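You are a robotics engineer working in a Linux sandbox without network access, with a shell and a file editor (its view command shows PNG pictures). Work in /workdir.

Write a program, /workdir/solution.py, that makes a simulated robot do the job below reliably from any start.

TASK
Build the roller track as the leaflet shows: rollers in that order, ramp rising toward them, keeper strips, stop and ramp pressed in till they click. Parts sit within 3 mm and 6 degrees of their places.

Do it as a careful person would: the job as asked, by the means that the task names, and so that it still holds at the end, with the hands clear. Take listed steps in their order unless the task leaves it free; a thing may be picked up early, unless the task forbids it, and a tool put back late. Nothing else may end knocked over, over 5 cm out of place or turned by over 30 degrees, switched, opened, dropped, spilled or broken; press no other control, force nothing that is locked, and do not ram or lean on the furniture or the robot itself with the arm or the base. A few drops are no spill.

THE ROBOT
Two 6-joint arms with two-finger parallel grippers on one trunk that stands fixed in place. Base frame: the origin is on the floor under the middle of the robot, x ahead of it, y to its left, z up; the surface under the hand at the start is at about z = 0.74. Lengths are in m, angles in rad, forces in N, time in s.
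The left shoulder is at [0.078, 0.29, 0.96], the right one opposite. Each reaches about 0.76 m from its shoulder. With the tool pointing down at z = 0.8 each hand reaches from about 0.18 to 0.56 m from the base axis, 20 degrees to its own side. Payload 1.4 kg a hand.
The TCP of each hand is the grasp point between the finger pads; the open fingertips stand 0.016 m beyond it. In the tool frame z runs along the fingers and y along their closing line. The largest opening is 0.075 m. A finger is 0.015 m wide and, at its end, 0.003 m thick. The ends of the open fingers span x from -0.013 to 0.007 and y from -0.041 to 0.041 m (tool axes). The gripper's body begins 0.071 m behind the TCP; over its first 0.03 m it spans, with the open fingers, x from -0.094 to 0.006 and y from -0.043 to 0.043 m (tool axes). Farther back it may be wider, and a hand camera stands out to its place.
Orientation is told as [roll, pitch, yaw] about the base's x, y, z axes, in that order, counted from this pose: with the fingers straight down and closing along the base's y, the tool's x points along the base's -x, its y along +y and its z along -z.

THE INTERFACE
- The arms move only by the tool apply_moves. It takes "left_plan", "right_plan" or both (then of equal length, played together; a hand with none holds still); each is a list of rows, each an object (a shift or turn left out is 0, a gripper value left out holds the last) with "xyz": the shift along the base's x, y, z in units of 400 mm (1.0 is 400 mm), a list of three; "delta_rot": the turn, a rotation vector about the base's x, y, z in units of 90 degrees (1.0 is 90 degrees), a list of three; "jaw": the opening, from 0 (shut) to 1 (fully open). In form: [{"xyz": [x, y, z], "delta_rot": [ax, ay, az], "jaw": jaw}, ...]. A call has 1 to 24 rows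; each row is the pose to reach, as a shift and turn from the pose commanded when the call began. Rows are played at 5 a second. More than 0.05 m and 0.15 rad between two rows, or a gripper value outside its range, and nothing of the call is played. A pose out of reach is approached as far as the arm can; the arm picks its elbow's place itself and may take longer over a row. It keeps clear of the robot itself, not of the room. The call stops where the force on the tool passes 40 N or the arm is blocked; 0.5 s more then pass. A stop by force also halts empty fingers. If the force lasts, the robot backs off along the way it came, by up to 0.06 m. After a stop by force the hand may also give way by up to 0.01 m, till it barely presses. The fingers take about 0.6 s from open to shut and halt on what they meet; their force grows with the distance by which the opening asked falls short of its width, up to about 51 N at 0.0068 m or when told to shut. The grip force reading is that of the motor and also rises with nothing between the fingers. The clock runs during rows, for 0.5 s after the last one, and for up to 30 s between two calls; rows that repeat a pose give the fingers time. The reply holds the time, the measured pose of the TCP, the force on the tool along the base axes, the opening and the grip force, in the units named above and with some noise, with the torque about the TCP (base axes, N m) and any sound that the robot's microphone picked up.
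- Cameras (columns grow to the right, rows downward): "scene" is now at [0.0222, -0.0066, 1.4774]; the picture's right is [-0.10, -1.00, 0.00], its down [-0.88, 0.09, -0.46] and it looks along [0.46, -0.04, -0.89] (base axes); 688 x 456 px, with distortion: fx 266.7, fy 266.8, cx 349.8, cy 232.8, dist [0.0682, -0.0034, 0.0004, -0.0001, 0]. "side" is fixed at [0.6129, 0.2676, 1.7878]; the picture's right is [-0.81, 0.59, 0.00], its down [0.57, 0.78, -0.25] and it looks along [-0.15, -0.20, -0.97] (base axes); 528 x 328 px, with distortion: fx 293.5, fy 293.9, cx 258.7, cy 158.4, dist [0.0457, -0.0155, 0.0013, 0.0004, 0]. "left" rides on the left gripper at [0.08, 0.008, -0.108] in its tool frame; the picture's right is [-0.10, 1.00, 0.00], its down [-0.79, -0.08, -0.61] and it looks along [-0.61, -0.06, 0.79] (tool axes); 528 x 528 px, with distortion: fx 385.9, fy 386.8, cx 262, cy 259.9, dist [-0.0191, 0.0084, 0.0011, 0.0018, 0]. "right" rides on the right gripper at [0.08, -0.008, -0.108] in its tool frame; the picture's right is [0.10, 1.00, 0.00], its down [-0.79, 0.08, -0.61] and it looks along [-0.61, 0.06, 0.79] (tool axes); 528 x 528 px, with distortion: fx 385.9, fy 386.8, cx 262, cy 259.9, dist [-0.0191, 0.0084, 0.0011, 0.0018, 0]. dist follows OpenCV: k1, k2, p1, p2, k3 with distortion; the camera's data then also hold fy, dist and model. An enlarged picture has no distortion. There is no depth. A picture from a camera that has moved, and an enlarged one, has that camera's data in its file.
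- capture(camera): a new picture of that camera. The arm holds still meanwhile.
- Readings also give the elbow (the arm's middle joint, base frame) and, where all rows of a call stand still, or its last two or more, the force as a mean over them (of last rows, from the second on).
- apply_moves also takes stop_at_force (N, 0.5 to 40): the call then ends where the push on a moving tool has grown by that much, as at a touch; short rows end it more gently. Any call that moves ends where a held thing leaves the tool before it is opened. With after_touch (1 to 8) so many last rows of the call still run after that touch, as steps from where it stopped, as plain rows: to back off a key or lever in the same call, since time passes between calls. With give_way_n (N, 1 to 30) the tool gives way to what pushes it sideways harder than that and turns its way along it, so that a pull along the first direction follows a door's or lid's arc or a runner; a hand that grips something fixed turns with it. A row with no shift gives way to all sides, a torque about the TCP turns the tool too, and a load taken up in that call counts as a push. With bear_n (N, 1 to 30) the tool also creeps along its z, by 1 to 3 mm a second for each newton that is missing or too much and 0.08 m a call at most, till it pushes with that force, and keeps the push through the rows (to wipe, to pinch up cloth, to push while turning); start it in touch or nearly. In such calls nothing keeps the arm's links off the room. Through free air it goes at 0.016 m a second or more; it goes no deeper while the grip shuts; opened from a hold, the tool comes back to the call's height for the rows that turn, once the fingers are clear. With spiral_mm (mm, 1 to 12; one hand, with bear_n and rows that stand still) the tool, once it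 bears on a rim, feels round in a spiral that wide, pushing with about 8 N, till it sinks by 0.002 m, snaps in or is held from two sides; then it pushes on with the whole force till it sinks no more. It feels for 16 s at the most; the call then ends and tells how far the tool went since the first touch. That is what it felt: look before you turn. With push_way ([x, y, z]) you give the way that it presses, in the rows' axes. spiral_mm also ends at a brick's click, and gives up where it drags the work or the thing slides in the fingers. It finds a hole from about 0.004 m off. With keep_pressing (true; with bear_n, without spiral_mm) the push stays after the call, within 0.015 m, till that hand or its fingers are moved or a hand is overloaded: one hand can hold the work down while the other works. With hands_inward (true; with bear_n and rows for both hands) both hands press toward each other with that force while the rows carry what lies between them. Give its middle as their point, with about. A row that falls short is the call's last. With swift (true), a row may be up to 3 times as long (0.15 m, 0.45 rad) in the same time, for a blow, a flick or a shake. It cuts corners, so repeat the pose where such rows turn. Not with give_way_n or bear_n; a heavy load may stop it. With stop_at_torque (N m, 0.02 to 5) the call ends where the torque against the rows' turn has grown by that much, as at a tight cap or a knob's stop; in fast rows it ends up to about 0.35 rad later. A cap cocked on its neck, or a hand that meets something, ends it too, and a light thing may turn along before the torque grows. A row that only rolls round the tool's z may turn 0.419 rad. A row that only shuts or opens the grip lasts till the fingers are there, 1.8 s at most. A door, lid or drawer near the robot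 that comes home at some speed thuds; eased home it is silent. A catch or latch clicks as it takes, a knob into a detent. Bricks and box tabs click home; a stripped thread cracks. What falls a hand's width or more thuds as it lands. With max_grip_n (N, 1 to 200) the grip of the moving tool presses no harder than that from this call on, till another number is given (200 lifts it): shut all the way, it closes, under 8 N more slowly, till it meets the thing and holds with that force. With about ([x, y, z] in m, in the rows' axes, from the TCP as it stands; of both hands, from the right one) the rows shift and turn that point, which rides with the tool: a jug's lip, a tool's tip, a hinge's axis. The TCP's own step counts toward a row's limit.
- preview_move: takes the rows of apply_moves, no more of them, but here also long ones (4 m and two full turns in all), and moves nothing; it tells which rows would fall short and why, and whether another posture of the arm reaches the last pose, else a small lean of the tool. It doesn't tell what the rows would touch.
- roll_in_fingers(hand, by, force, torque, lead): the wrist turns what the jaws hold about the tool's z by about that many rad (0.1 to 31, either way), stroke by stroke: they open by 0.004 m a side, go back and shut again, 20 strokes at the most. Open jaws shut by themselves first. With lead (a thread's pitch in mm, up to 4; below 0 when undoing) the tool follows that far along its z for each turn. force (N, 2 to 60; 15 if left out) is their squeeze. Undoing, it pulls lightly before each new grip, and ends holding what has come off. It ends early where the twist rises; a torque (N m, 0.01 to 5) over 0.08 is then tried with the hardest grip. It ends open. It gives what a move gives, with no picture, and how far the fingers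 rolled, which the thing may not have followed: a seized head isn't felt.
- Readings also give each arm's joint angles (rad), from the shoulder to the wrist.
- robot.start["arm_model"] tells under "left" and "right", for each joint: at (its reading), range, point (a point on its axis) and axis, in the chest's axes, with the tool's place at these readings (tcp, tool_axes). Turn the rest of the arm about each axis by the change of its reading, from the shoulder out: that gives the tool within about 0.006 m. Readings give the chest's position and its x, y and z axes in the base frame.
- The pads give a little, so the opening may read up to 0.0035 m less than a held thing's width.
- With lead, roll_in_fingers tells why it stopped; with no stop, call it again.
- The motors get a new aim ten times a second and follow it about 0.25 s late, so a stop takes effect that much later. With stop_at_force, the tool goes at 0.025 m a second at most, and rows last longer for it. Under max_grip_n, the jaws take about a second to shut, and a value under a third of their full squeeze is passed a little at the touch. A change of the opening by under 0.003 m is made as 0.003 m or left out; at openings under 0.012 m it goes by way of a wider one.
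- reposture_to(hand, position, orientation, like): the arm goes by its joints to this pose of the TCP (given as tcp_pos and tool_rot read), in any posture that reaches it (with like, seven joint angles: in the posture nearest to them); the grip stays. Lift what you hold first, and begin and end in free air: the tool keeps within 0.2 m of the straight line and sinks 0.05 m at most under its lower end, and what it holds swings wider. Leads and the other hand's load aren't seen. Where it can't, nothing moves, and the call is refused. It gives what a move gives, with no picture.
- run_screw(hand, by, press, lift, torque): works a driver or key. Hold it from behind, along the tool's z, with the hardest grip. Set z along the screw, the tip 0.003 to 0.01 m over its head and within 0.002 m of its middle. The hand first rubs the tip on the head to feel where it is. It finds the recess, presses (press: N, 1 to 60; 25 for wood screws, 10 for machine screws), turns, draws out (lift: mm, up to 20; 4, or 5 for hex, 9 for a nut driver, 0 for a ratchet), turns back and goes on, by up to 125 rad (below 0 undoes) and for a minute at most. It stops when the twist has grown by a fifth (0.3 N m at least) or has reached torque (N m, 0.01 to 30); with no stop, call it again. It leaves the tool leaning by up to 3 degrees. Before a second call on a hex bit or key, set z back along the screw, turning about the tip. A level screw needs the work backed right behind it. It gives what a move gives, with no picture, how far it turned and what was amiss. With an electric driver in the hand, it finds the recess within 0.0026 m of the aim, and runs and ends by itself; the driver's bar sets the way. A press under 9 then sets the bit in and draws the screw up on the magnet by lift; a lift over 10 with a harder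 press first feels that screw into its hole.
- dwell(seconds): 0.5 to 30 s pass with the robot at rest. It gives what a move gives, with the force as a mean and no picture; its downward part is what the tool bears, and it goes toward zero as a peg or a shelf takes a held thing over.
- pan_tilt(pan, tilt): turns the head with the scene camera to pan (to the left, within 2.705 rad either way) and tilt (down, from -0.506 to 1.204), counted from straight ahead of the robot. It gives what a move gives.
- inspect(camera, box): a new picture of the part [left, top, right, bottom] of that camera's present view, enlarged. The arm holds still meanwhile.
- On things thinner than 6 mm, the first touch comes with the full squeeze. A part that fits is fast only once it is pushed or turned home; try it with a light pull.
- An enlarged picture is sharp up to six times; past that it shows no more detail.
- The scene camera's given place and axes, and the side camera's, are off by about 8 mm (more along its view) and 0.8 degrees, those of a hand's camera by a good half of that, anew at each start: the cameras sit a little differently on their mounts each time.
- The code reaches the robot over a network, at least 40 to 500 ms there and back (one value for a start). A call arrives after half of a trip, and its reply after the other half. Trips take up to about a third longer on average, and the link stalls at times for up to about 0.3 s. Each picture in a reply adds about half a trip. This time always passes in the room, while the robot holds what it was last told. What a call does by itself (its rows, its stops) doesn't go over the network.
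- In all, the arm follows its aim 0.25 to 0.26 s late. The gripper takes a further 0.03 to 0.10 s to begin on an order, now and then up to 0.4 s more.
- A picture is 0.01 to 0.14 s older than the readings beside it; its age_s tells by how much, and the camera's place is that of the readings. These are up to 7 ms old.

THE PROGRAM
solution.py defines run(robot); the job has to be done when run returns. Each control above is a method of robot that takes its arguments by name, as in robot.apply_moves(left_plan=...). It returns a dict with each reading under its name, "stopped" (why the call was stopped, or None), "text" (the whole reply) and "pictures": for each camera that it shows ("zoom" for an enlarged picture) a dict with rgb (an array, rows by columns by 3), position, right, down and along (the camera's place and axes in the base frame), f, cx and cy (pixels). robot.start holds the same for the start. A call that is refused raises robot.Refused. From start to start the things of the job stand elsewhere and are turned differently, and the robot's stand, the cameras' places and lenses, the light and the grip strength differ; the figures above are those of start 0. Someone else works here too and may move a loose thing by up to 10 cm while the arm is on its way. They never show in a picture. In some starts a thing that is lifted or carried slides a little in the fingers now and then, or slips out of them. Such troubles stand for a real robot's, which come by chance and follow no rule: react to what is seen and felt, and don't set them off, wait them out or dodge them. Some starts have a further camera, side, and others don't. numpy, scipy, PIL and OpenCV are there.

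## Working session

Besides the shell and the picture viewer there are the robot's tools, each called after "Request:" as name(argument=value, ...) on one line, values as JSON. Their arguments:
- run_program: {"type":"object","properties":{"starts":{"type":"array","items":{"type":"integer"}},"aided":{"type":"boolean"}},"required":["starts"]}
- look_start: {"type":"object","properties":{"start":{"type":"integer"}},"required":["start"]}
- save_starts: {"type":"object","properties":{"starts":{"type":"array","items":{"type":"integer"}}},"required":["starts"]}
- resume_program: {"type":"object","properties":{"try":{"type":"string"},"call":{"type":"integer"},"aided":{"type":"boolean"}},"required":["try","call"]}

Start 0 reads:
time_s: 0.0
left_tcp_pos: [0.3037, 0.1422, 0.9591]
left_tool_rot: [-0.002, -0.013, -0.004]
left_ft_force: [-0.2, 0.9, 0.1]
left_torque: [0.01, -0.01, -0.02]
left_finger_gap: 0.0749
left_finger_force: 0.0
left_joint angles: [0.504, 0.206, 0.0, 1.679, 1.246, 1.574, 0.501]
left_elbow: [0.1249, 0.2639, 1.2179]
right_tcp_pos: [0.3203, -0.0948, 0.959]
right_tool_rot: [0.0, -0.004, 0.005]
right_ft_force: [0.1, -0.3, -0.5]
right_torque: [0.01, 0.01, 0.04]
right_finger_gap: 0.0749
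right_finger_force: 0.1
right_joint angles: [0.595, 0.365, 0.0, 1.475, 1.299, 1.573, 0.59]
right_elbow: [0.1539, -0.236, 1.2068]
chest position: [-0.0002, 0.0001, 0.9601]
chest axes: [[1.0, -0.0004, 0.0], [0.0004, 1.0, 0.0], [0.0, 0.0, 1.0]]
head pan, tilt: [-0.096, 1.091]
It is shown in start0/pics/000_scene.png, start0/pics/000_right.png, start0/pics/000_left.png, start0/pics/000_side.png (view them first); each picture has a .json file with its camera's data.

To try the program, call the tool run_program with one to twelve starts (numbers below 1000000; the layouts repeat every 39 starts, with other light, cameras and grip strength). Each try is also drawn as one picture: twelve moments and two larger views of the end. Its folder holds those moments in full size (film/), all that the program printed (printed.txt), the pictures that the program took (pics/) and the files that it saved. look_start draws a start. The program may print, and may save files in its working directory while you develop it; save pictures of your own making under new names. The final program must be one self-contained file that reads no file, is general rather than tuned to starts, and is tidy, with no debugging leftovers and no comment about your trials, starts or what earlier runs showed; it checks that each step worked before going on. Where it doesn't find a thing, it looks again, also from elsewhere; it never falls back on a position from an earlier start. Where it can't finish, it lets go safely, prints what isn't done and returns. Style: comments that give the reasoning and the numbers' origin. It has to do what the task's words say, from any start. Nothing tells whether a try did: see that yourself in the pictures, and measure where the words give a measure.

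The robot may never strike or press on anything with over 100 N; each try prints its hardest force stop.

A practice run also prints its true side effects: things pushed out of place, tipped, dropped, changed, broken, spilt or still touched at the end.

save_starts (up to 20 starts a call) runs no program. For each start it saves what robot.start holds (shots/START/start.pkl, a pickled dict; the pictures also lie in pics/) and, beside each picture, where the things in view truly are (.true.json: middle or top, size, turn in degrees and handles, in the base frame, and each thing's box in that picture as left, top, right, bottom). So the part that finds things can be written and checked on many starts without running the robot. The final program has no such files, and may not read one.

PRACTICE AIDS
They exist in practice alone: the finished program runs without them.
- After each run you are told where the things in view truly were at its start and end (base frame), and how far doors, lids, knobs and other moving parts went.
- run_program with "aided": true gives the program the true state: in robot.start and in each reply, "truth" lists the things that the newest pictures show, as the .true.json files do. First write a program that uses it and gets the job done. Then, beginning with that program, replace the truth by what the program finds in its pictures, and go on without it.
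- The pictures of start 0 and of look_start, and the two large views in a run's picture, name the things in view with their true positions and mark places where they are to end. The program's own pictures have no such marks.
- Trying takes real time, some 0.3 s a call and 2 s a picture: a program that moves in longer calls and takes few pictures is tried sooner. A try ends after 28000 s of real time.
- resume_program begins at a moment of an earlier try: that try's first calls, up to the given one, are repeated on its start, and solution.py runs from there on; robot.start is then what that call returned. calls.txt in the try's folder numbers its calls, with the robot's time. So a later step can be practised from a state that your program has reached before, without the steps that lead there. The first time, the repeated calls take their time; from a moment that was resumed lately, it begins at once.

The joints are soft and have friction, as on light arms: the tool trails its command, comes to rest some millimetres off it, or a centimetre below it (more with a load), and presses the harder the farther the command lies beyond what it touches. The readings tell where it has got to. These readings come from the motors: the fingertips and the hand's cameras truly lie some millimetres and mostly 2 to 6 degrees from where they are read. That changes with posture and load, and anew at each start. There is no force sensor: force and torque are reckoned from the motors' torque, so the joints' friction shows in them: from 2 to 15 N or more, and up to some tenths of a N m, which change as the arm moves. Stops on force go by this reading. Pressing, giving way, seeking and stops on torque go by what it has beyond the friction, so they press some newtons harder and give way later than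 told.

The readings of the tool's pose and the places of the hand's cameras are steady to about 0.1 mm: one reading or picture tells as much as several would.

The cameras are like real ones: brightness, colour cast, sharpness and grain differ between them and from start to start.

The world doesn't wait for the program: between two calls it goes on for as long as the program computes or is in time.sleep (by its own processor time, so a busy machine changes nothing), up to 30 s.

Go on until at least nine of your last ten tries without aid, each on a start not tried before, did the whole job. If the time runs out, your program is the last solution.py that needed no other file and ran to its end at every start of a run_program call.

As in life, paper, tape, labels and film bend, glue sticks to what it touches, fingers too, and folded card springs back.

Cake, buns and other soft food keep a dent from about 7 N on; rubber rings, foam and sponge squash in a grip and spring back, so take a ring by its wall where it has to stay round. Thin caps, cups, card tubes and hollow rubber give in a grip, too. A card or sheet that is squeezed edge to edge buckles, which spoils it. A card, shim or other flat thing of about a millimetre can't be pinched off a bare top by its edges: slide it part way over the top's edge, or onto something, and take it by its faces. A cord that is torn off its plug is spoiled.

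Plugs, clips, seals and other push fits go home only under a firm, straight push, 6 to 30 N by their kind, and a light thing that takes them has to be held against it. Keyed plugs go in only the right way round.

```bash
cd /workdir; ls -laR . | head -60; nproc; free -g; python3 -V; pip list 2>/dev/null | head -50
```

```text
.:
total 16
drwxr-xr-x  4 agent agent 4096 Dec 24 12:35 .
drwxr-xr-x 22 root  root  4096 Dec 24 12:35 ..
drwxr-xr-x  2 agent agent 4096 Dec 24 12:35 pics
drwxr-xr-x  3 agent agent 4096 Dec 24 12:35 start0

./pics:
total 8
drwxr-xr-x 2 agent agent 4096 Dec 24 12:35 .
drwxr-xr-x 4 agent agent 4096 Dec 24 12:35 ..

./start0:
total 12
drwxr-xr-x 3 agent agent 4096 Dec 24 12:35 .
drwxr-xr-x 4 agent agent 4096 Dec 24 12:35 ..
drwxr-xr-x 2 agent agent 4096 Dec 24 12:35 pics

./start0/pics:
total 1468
drwxr-xr-x 2 agent agent   4096 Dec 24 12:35 .
drwxr-xr-x 3 agent agent   4096 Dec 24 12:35 ..
-rw-r--r-- 1 agent agent    275 Jan  1  1970 000_left.json
-rw-r--r-- 1 agent agent 318946 Jan  1  1970 000_left.png
-rw-r--r-- 1 agent agent    275 Jan  1  1970 000_right.json
-rw-r--r-- 1 agent agent 334574 Jan  1  1970 000_right.png
-rw-r--r-- 1 agent agent    279 Jan  1  1970 000_scene.json
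-rw-r--r-- 1 agent agent 511180 Jan  1  1970 000_scene.png
-rw-r--r-- 1 agent agent    275 Jan  1  1970 000_side.json
-rw-r--r-- 1 agent agent 307865 Jan  1  1970 000_side.png
2
               total        used        free      shared  buff/cache   available
Mem:               3           0           3           0           0           3
Swap:              0           0           0
Python 3.13.15
```

View /workdir/start0/pics/000_scene.png

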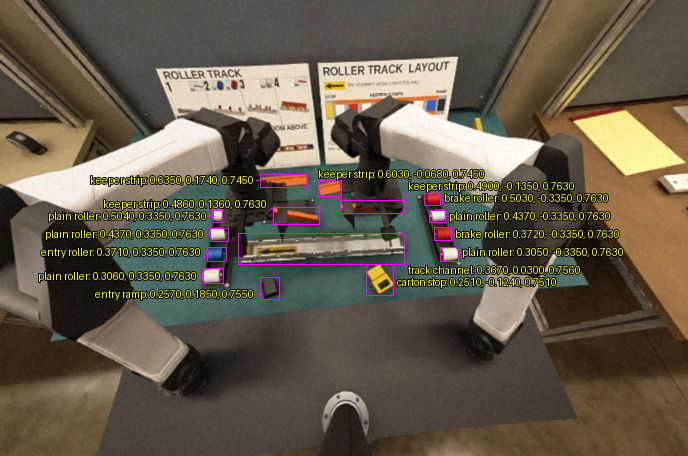

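View /workdir/start0/pics/000_right.png

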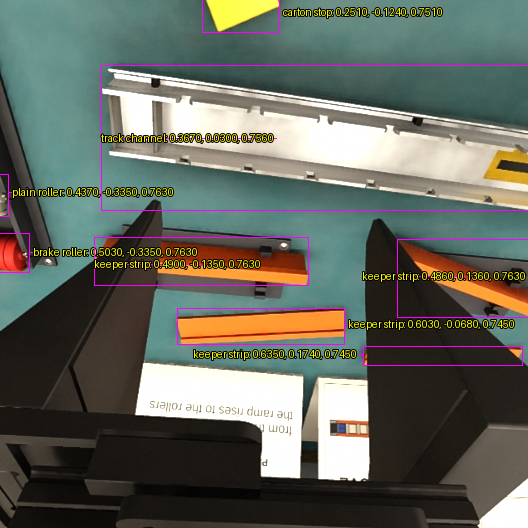

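View /workdir/start0/pics/000_left.png

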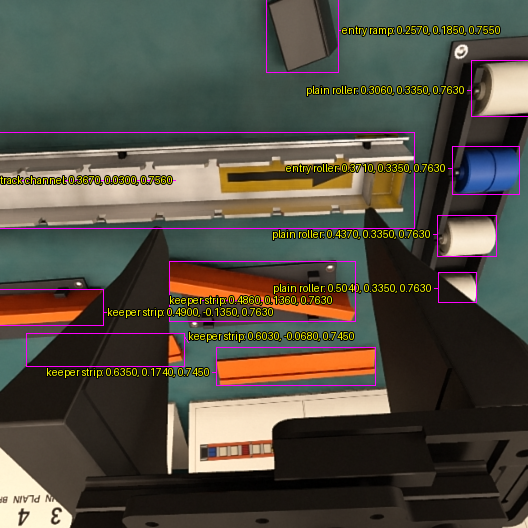

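View /workdir/start0/pics/000_side.png

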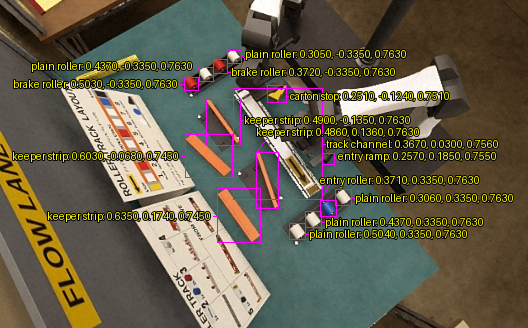

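Request:
save_starts(starts=[0,1,2,3,4,5,6,7,8,9,10,11,12,13,14,15,16,17,18,19])

```text
shots/0: start.pkl, pics/000_scene.true.json, pics/000_right.true.json, pics/000_left.true.json, pics/000_side.true.json
shots/1: start.pkl, pics/000_scene.true.json, pics/000_right.true.json, pics/000_left.true.json, pics/000_side.true.json
shots/2: start.pkl, pics/000_scene.true.json, pics/000_right.true.json, pics/000_left.true.json, pics/000_side.true.json
shots/3: start.pkl, pics/000_scene.true.json, pics/000_right.true.json, pics/000_left.true.json, pics/000_side.true.json
shots/4: start.pkl, pics/000_scene.true.json, pics/000_right.true.json, pics/000_left.true.json, pics/000_side.true.json
shots/5: start.pkl, pics/000_scene.true.json, pics/000_right.true.json, pics/000_left.true.json, pics/000_side.true.json
shots/6: start.pkl, pics/000_scene.true.json, pics/000_right.true.json, pics/000_left.true.json, pics/000_side.true.json
shots/7: start.pkl, pics/000_scene.true.json, pics/000_right.true.json, pics/000_left.true.json, pics/000_side.true.json
shots/8: start.pkl, pics/000_scene.true.json, pics/000_right.true.json, pics/000_left.true.json, pics/000_side.true.json
shots/9: start.pkl, pics/000_scene.true.json, pics/000_right.true.json, pics/000_left.true.json, pics/000_side.true.json
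shots/10: start.pkl, pics/000_scene.true.json, pics/000_right.true.json, pics/000_left.true.json, pics/000_side.true.json
shots/11: start.pkl, pics/000_scene.true.json, pics/000_right.true.json, pics/000_left.true.json, pics/000_side.true.json
shots/12: start.pkl, pics/000_scene.true.json, pics/000_right.true.json, pics/000_left.true.json, pics/000_side.true.json
shots/13: start.pkl, pics/000_scene.true.json, pics/000_right.true.json, pics/000_left.true.json, pics/000_side.true.json
shots/14: start.pkl, pics/000_scene.true.json, pics/000_right.true.json, pics/000_left.true.json, pics/000_side.true.json
shots/15: start.pkl, pics/000_scene.true.json, pics/000_right.true.json, pics/000_left.true.json, pics/000_side.true.json
shots/16: start.pkl, pics/000_scene.true.json, pics/000_right.true.json, pics/000_left.true.json, pics/000_side.true.json
shots/17: start.pkl, pics/000_scene.true.json, pics/000_right.true.json, pics/000_left.true.json, pics/000_side.true.json
shots/18: start.pkl, pics/000_scene.true.json, pics/000_right.true.json, pics/000_left.true.json, pics/000_side.true.json
shots/19: start.pkl, pics/000_scene.true.json, pics/000_right.true.json, pics/000_left.true.json, pics/000_side.true.json
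```

```bash
cd /workdir; cat shots/0/pics/000_scene.true.json; echo; cat shots/1/pics/000_scene.true.json; python3 -c "
import pickle
s=pickle.load(open('shots/0/start.pkl','rb'))
for k,v in s.items():
    if k=='pictures':
        for c,p in v.items(): print(c,{a:(b if a!='rgb' else b.shape) for a,b in p.items()})
    else: print(k,repr(v))
"
```

```text
{"time_s": 0.0, "things": [{"name": "track channel", "centre": [0.367, 0.03, 0.756], "size": [0.48, 0.068, 0.032], "yaw": -92.0, "tilt": 0, "foot_top_z": [0.74, 0.772], "box": [238, 233, 404, 264]}, {"name": "plain roller", "centre": [0.306, 0.335, 0.763], "size": [0.036, 0.048, 0.036], "yaw": 0.0, "tilt": 11, "foot_top_z": [0.742, 0.784], "box": [203, 268, 223, 283]}, {"name": "brake roller", "centre": [0.372, -0.335, 0.763], "size": [0.036, 0.048, 0.036], "yaw": 0.0, "tilt": 11, "foot_top_z": [0.742, 0.784], "box": [434, 227, 451, 240]}, {"name": "plain roller", "centre": [0.437, 0.335, 0.763], "size": [0.036, 0.048, 0.036], "yaw": 0.0, "tilt": 11, "foot_top_z": [0.742, 0.784], "box": [210, 228, 228, 241]}, {"name": "plain roller", "centre": [0.504, 0.335, 0.763], "size": [0.036, 0.048, 0.036], "yaw": 0.0, "tilt": 11, "foot_top_z": [0.742, 0.784], "box": [213, 210, 222, 222]}, {"name": "brake roller", "centre": [0.503, -0.335, 0.763], "size": [0.036, 0.048, 0.036], "yaw": 0.0, "tilt": 11, "foot_top_z": [0.742, 0.784], "box": [424, 193, 440, 205]}, {"name": "plain roller", "centre": [0.437, -0.335, 0.763], "size": [0.036, 0.048, 0.036], "yaw": 0.0, "tilt": 11, "foot_top_z": [0.742, 0.784], "box": [429, 210, 445, 222]}, {"name": "plain roller", "centre": [0.305, -0.335, 0.763], "size": [0.036, 0.048, 0.036], "yaw": 0.0, "tilt": 11, "foot_top_z": [0.742, 0.784], "box": [440, 247, 458, 261]}, {"name": "entry roller", "centre":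 [0.371, 0.335, 0.763], "size": [0.036, 0.048, 0.036], "yaw": 0.0, "tilt": 11, "foot_top_z": [0.742, 0.784], "box": [207, 247, 226, 261]}, {"name": "keeper strip", "centre": [0.635, 0.174, 0.745], "size": [0.202, 0.013, 0.038], "yaw": 91.0, "tilt": 82, "foot_top_z": [0.736, 0.754], "box": [260, 174, 307, 187]}, {"name": "keeper strip", "centre": [0.486, 0.136, 0.763], "size": [0.202, 0.013, 0.038], "yaw": 73.0, "tilt": 0, "foot_top_z": [0.744, 0.782], "box": [273, 207, 319, 224]}, {"name": "keeper strip", "centre": [0.49, -0.135, 0.763], "size": [0.202, 0.013, 0.038], "yaw": -90.0, "tilt": 0, "foot_top_z": [0.744, 0.782], "box": [340, 200, 404, 213]}, {"name": "keeper strip", "centre": [0.603, -0.068, 0.745], "size": [0.202, 0.013, 0.038], "yaw": 101.0, "tilt": 82, "foot_top_z": [0.736, 0.754], "box": [318, 180, 341, 196]}, {"name": "carton stop", "centre": [0.251, -0.124, 0.751], "size": [0.023, 0.05, 0.07], "yaw": -154.0, "tilt": 92, "foot_top_z": [0.739, 0.764], "box": [366, 264, 393, 295]}, {"name": "entry ramp", "centre": [0.257, 0.185, 0.755], "size": [0.029, 0.043, 0.041], "yaw": -75.0, "tilt": 90, "foot_top_z": [0.74, 0.769], "box": [260, 277, 279, 299]}]}
{"time_s": 0.0, "things": [{"name": "track channel", "centre": [0.456, -0.059, 0.756], "size": [0.48, 0.068, 0.032], "yaw": -94.0, "tilt": 0, "foot_top_z": [0.74, 0.772], "box": [258, 215, 411, 256]}, {"name": "plain roller", "centre": [0.406, 0.285, 0.763], "size": [0.036, 0.048, 0.036], "yaw": 0.0, "tilt": 11, "foot_top_z": [0.742, 0.784], "box": [214, 263, 233, 278]}, {"name": "brake roller", "centre": [0.472, -0.385, 0.763], "size": [0.036, 0.048, 0.036], "yaw": 0.0, "tilt": 11, "foot_top_z": [0.742, 0.784], "box": [422, 204, 437, 216]}, {"name": "plain roller", "centre": [0.537, 0.285, 0.763], "size": [0.036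, 0.048, 0.036], "yaw": 0.0, "tilt": 11, "foot_top_z": [0.742, 0.784], "box": [215, 227, 227, 240]}, {"name": "plain roller", "centre": [0.604, 0.285, 0.763], "size": [0.036, 0.048, 0.036], "yaw": 0.0, "tilt": 11, "foot_top_z": [0.742, 0.784], "box": [216, 211, 231, 223]}, {"name": "brake roller", "centre": [0.603, -0.385, 0.763], "size": [0.036, 0.048, 0.036], "yaw": 0.0, "tilt": 11, "foot_top_z": [0.742, 0.784], "box": [409, 175, 423, 187]}, {"name": "plain roller", "centre": [0.537, -0.385, 0.763], "size": [0.036, 0.048, 0.036], "yaw": 0.0, "tilt": 11, "foot_top_z": [0.742, 0.784], "box": [415, 189, 430, 201]}, {"name": "plain roller", "centre": [0.405, -0.385, 0.763], "size": [0.036, 0.048, 0.036], "yaw": 0.0, "tilt": 11, "foot_top_z": [0.742, 0.784], "box": [429, 219, 446, 233]}, {"name": "entry roller", "centre": [0.471, 0.285, 0.763], "size": [0.036, 0.048, 0.036], "yaw": 0.0, "tilt": 11, "foot_top_z": [0.742, 0.784], "box": [215, 246, 231, 258]}, {"name": "keeper strip", "centre": [0.591, 0.085, 0.763], "size": [0.202, 0.013, 0.038], "yaw": -90.0, "tilt": 0, "foot_top_z": [0.744, 0.782], "box": [286, 198, 316, 212]}, {"name": "keeper strip", "centre": [0.689, 0.038, 0.748], "size": [0.202, 0.013, 0.038], "yaw": -119.0, "tilt": 82, "foot_top_z": [0.736, 0.759], "box": [269, 179, 325, 198]}, {"name": "keeper strip", "centre": [0.578, -0.129, 0.763], "size": [0.202, 0.013, 0.038], "yaw": -85.0, "tilt": 0, "foot_top_z": [0.744, 0.782], "box": [319, 188, 376, 211]}, {"name": "keeper strip", "centre": [0.649, -0.282, 0.747], "size": [0.202, 0.013, 0.038], "yaw": -163.0, "tilt": 74, "foot_top_z": [0.736, 0.759], "box": [365, 162, 404, 201]}, {"name": "carton stop", "centre": [0.326, -0.267, 0.751], "size": [0.023, 0.05, 0.07], "yaw": -178.0, "tilt": 92, "foot_top_z": [0.739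, 0.764], "box": [399, 244, 423, 270]}, {"name": "entry ramp", "centre": [0.337, -0.135, 0.755], "size": [0.029, 0.043, 0.041], "yaw": -79.0, "tilt": 90, "foot_top_z": [0.74, 0.769], "box": [359, 252, 377, 272]}]}stopped None
text 'time_s: 0.0\nleft_tcp_pos: [0.3037, 0.1422, 0.9591]\nleft_tool_rot: [-0.002, -0.013, -0.004]\nleft_ft_force: [-0.2, 0.9, 0.1]\nleft_torque: [0.01, -0.01, -0.02]\nleft_finger_gap: 0.0749\nleft_finger_force: 0.0\nleft_joint angles: [0.504, 0.206, 0.0, 1.679, 1.246, 1.574, 0.501]\nleft_elbow: [0.1249, 0.2639, 1.2179]\nright_tcp_pos: [0.3203, -0.0948, 0.959]\nright_tool_rot: [0.0, -0.004, 0.005]\nright_ft_force: [0.1, -0.3, -0.5]\nright_torque: [0.01, 0.01, 0.04]\nright_finger_gap: 0.0749\nright_finger_force: 0.1\nright_joint angles: [0.595, 0.365, 0.0, 1.475, 1.299, 1.573, 0.59]\nright_elbow: [0.1539, -0.236, 1.2068]\nchest position: [-0.0002, 0.0001, 0.9601]\nchest axes: [[1.0, -0.0004, 0.0], [0.0004, 1.0, 0.0], [0.0, 0.0, 1.0]]\nhead pan, tilt: [-0.096, 1.091]'
time_s 0.0
left_tcp_pos [0.3037, 0.1422, 0.9591]
left_tool_rot [-0.002, -0.013, -0.004]
left_ft_force [-0.2, 0.9, 0.1]
left_torque [0.01, -0.01, -0.02]
left_finger_gap 0.0749
left_finger_force 0.0
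left_joint angles [0.504, 0.206, 0.0, 1.679, 1.246, 1.574, 0.501]
left_elbow [0.1249, 0.2639, 1.2179]
right_tcp_pos [0.3203, -0.0948, 0.959]
right_tool_rot [0.0, -0.004, 0.005]
right_ft_force [0.1, -0.3, -0.5]
right_torque [0.01, 0.01, 0.04]
right_finger_gap 0.0749
right_finger_force 0.1
right_joint angles [0.595, 0.365, 0.0, 1.475, 1.299, 1.573, 0.59]
right_elbow [0.1539, -0.236, 1.2068]
chest position [-0.0002, 0.0001, 0.9601]
chest axes [[1.0, -0.0004, 0.0], [0.0004, 1.0, 0.0], [0.0, 0.0, 1.0]]
head pan, tilt [-0.096, 1.091]
scene {'position': array([ 0.0222, -0.0066,  1.4774]), 'right': array([-0.0964, -0.9953,  0.    ]), 'down': array([-0.8831,  0.0855, -0.4613]), 'along': array([ 0.4592, -0.0445, -0.8872]), 'f': 266.7, 'cx': 349.8, 'cy': 232.8, 'fy': 266.8, 'dist': array([ 0.0682, -0.0034,  0.0004, -0.0001,  0.    ]), 'model': 'radial', 'age_s': 0.094, 'rgb': (456, 688, 3)}
right {'position': array([ 0.2401, -0.102 ,  1.0662]), 'right': array([-1.008e-01,  9.950e-01,  1.000e-04]), 'down': array([0.7834, 0.0793, 0.6164]), 'along': array([ 0.6133,  0.0622, -0.7874]), 'f': 385.9, 'cx': 262.0, 'cy': 259.9, 'fy': 386.8, 'dist': array([-0.0191,  0.0084,  0.0011,  0.0018,  0.    ]), 'model': 'radial', 'age_s': 0.088, 'rgb': (528, 528, 3)}
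left {'position': array([0.2216, 0.151 , 1.0653]), 'right': array([ 0.1018,  0.9948, -0.0012]), 'down': array([ 0.7788, -0.079 ,  0.6223]), 'along': array([ 0.619 , -0.0643, -0.7828]), 'f': 385.9, 'cx': 262.0, 'cy': 259.9, 'fy': 386.8, 'dist': array([-0.0191,  0.0084,  0.0011,  0.0018,  0.    ]), 'model': 'radial', 'age_s': 0.097, 'rgb': (528, 528, 3)}
side {'position': array([0.6129, 0.2676, 1.7878]), 'right': array([-0.8076,  0.5898,  0.    ]), 'down': array([ 0.5711,  0.782 , -0.2497]), 'along': array([-0.1473, -0.2017, -0.9683]), 'f': 293.5, 'cx': 258.7, 'cy': 158.4, 'fy': 293.9, 'dist': array([ 0.0457, -0.0155,  0.0013,  0.0004,  0.    ]), 'model': 'radial', 'age_s': 0.107, 'rgb': (328, 528, 3)}
arm_model {'left': {'at': [0.5037, 0.2056, 0.0, 1.67848, 1.24634, 1.57429, 0.50108], 'range': [[-2.58309, 3.01942], [-1.53589, 2.05949], [0.0, 0.0], [0.03491, 3.05433], [-1.53589, 1.53589], [0.03491, 3.10669], [-2.05949, 2.05949]], 'point': [[0.06, 0.3, -0.0409], [0.0775, 0.2903, 0.0], [0.0775, 0.2903, 0.0], [0.1247, 0.2643, 0.2584], [0.345, 0.1429, 0.24], [0.3803, 0.1234, 0.1665], [0.3462, 0.1424, 0.1307]], 'axis': [[0.0, 0.0, -1.0], [0.4827, 0.8758, 0.0], [0.0, 0.0, 0.0], [0.4827, 0.8758, 0.0], [0.4827, 0.8758, 0.0], [0.8757, -0.4827, 0.0113], [-0.0116, 0.0024, 0.9999]], 'slides': [False, False, False, False, False, False, False], 'tcp': [0.3037, 0.1422, -0.0008], 'tool_axes': [[-0.9999, 0.0027, -0.0116], [0.0028, 1.0, -0.0024], [0.0116, -0.0024, -0.9999]]}, 'right': {'at': [0.59498, 0.36477, 0.0, 1.47411, 1.29887, 1.57272, 0.58975], 'range': [[-2.58309, 3.01942], [-1.53589, 2.05949], [0.0, 0.0], [0.03491, 3.05433], [-1.53589, 1.53589], [0.03491, 3.10669], [-2.05949, 2.05949]], 'point': [[0.06, -0.3, -0.0409], [0.0766, -0.2888, 0.0], [0.0766, -0.2888, 0.0], [0.1546, -0.236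, 0.2466], [0.3634, -0.0947, 0.2396], [0.3963, -0.0724, 0.1657], [0.3638, -0.0945, 0.1303]], 'axis': [[0.0, 0.0, 1.0], [-0.5604, 0.8282, 0.0], [0.0, 0.0, 0.0], [-0.5604, 0.8282, 0.0], [-0.5604, 0.8282, 0.0], [-0.8282, -0.5604, -0.0038], [0.0042, 0.0006, -1.0]], 'slides': [False, False, False, False, False, False, False], 'tcp': [0.3203, -0.0947, -0.0009], 'tool_axes': [[-1.0, -0.0052, -0.0042], [-0.0052, 1.0, 0.0006], [0.0042, 0.0006, -1.0]]}}
```

Request:
save_starts(starts=[20,21,22,23,24,25,26,27,28,29,30,31,32,33,34,35,36,37,38])

```text
shots/20: start.pkl, pics/000_scene.true.json, pics/000_right.true.json, pics/000_left.true.json, pics/000_side.true.json
shots/21: start.pkl, pics/000_scene.true.json, pics/000_right.true.json, pics/000_left.true.json, pics/000_side.true.json
shots/22: start.pkl, pics/000_scene.true.json, pics/000_right.true.json, pics/000_left.true.json, pics/000_side.true.json
shots/23: start.pkl, pics/000_scene.true.json, pics/000_right.true.json, pics/000_left.true.json, pics/000_side.true.json
shots/24: start.pkl, pics/000_scene.true.json, pics/000_right.true.json, pics/000_left.true.json, pics/000_side.true.json
shots/25: start.pkl, pics/000_scene.true.json, pics/000_right.true.json, pics/000_left.true.json, pics/000_side.true.json
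shots/26: start.pkl, pics/000_scene.true.json, pics/000_right.true.json, pics/000_left.true.json, pics/000_side.true.json
shots/27: start.pkl, pics/000_scene.true.json, pics/000_right.true.json, pics/000_left.true.json, pics/000_side.true.json
shots/28: start.pkl, pics/000_scene.true.json, pics/000_right.true.json, pics/000_left.true.json, pics/000_side.true.json
shots/29: start.pkl, pics/000_scene.true.json, pics/000_right.true.json, pics/000_left.true.json, pics/000_side.true.json
shots/30: start.pkl, pics/000_scene.true.json, pics/000_right.true.json, pics/000_left.true.json, pics/000_side.true.json
shots/31: start.pkl, pics/000_scene.true.json, pics/000_right.true.json, pics/000_left.true.json, pics/000_side.true.json
shots/32: start.pkl, pics/000_scene.true.json, pics/000_right.true.json, pics/000_left.true.json, pics/000_side.true.json
shots/33: start.pkl, pics/000_scene.true.json, pics/000_right.true.json, pics/000_left.true.json, pics/000_side.true.json
shots/34: start.pkl, pics/000_scene.true.json, pics/000_right.true.json, pics/000_left.true.json, pics/000_side.true.json
shots/35: start.pkl, pics/000_scene.true.json, pics/000_right.true.json, pics/000_left.true.json, pics/000_side.true.json
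shots/36: start.pkl, pics/000_scene.true.json, pics/000_right.true.json, pics/000_left.true.json, pics/000_side.true.json
shots/37: start.pkl, pics/000_scene.true.json, pics/000_right.true.json, pics/000_left.true.json, pics/000_side.true.json
shots/38: start.pkl, pics/000_scene.true.json, pics/000_right.true.json, pics/000_left.true.json, pics/000_side.true.json
```

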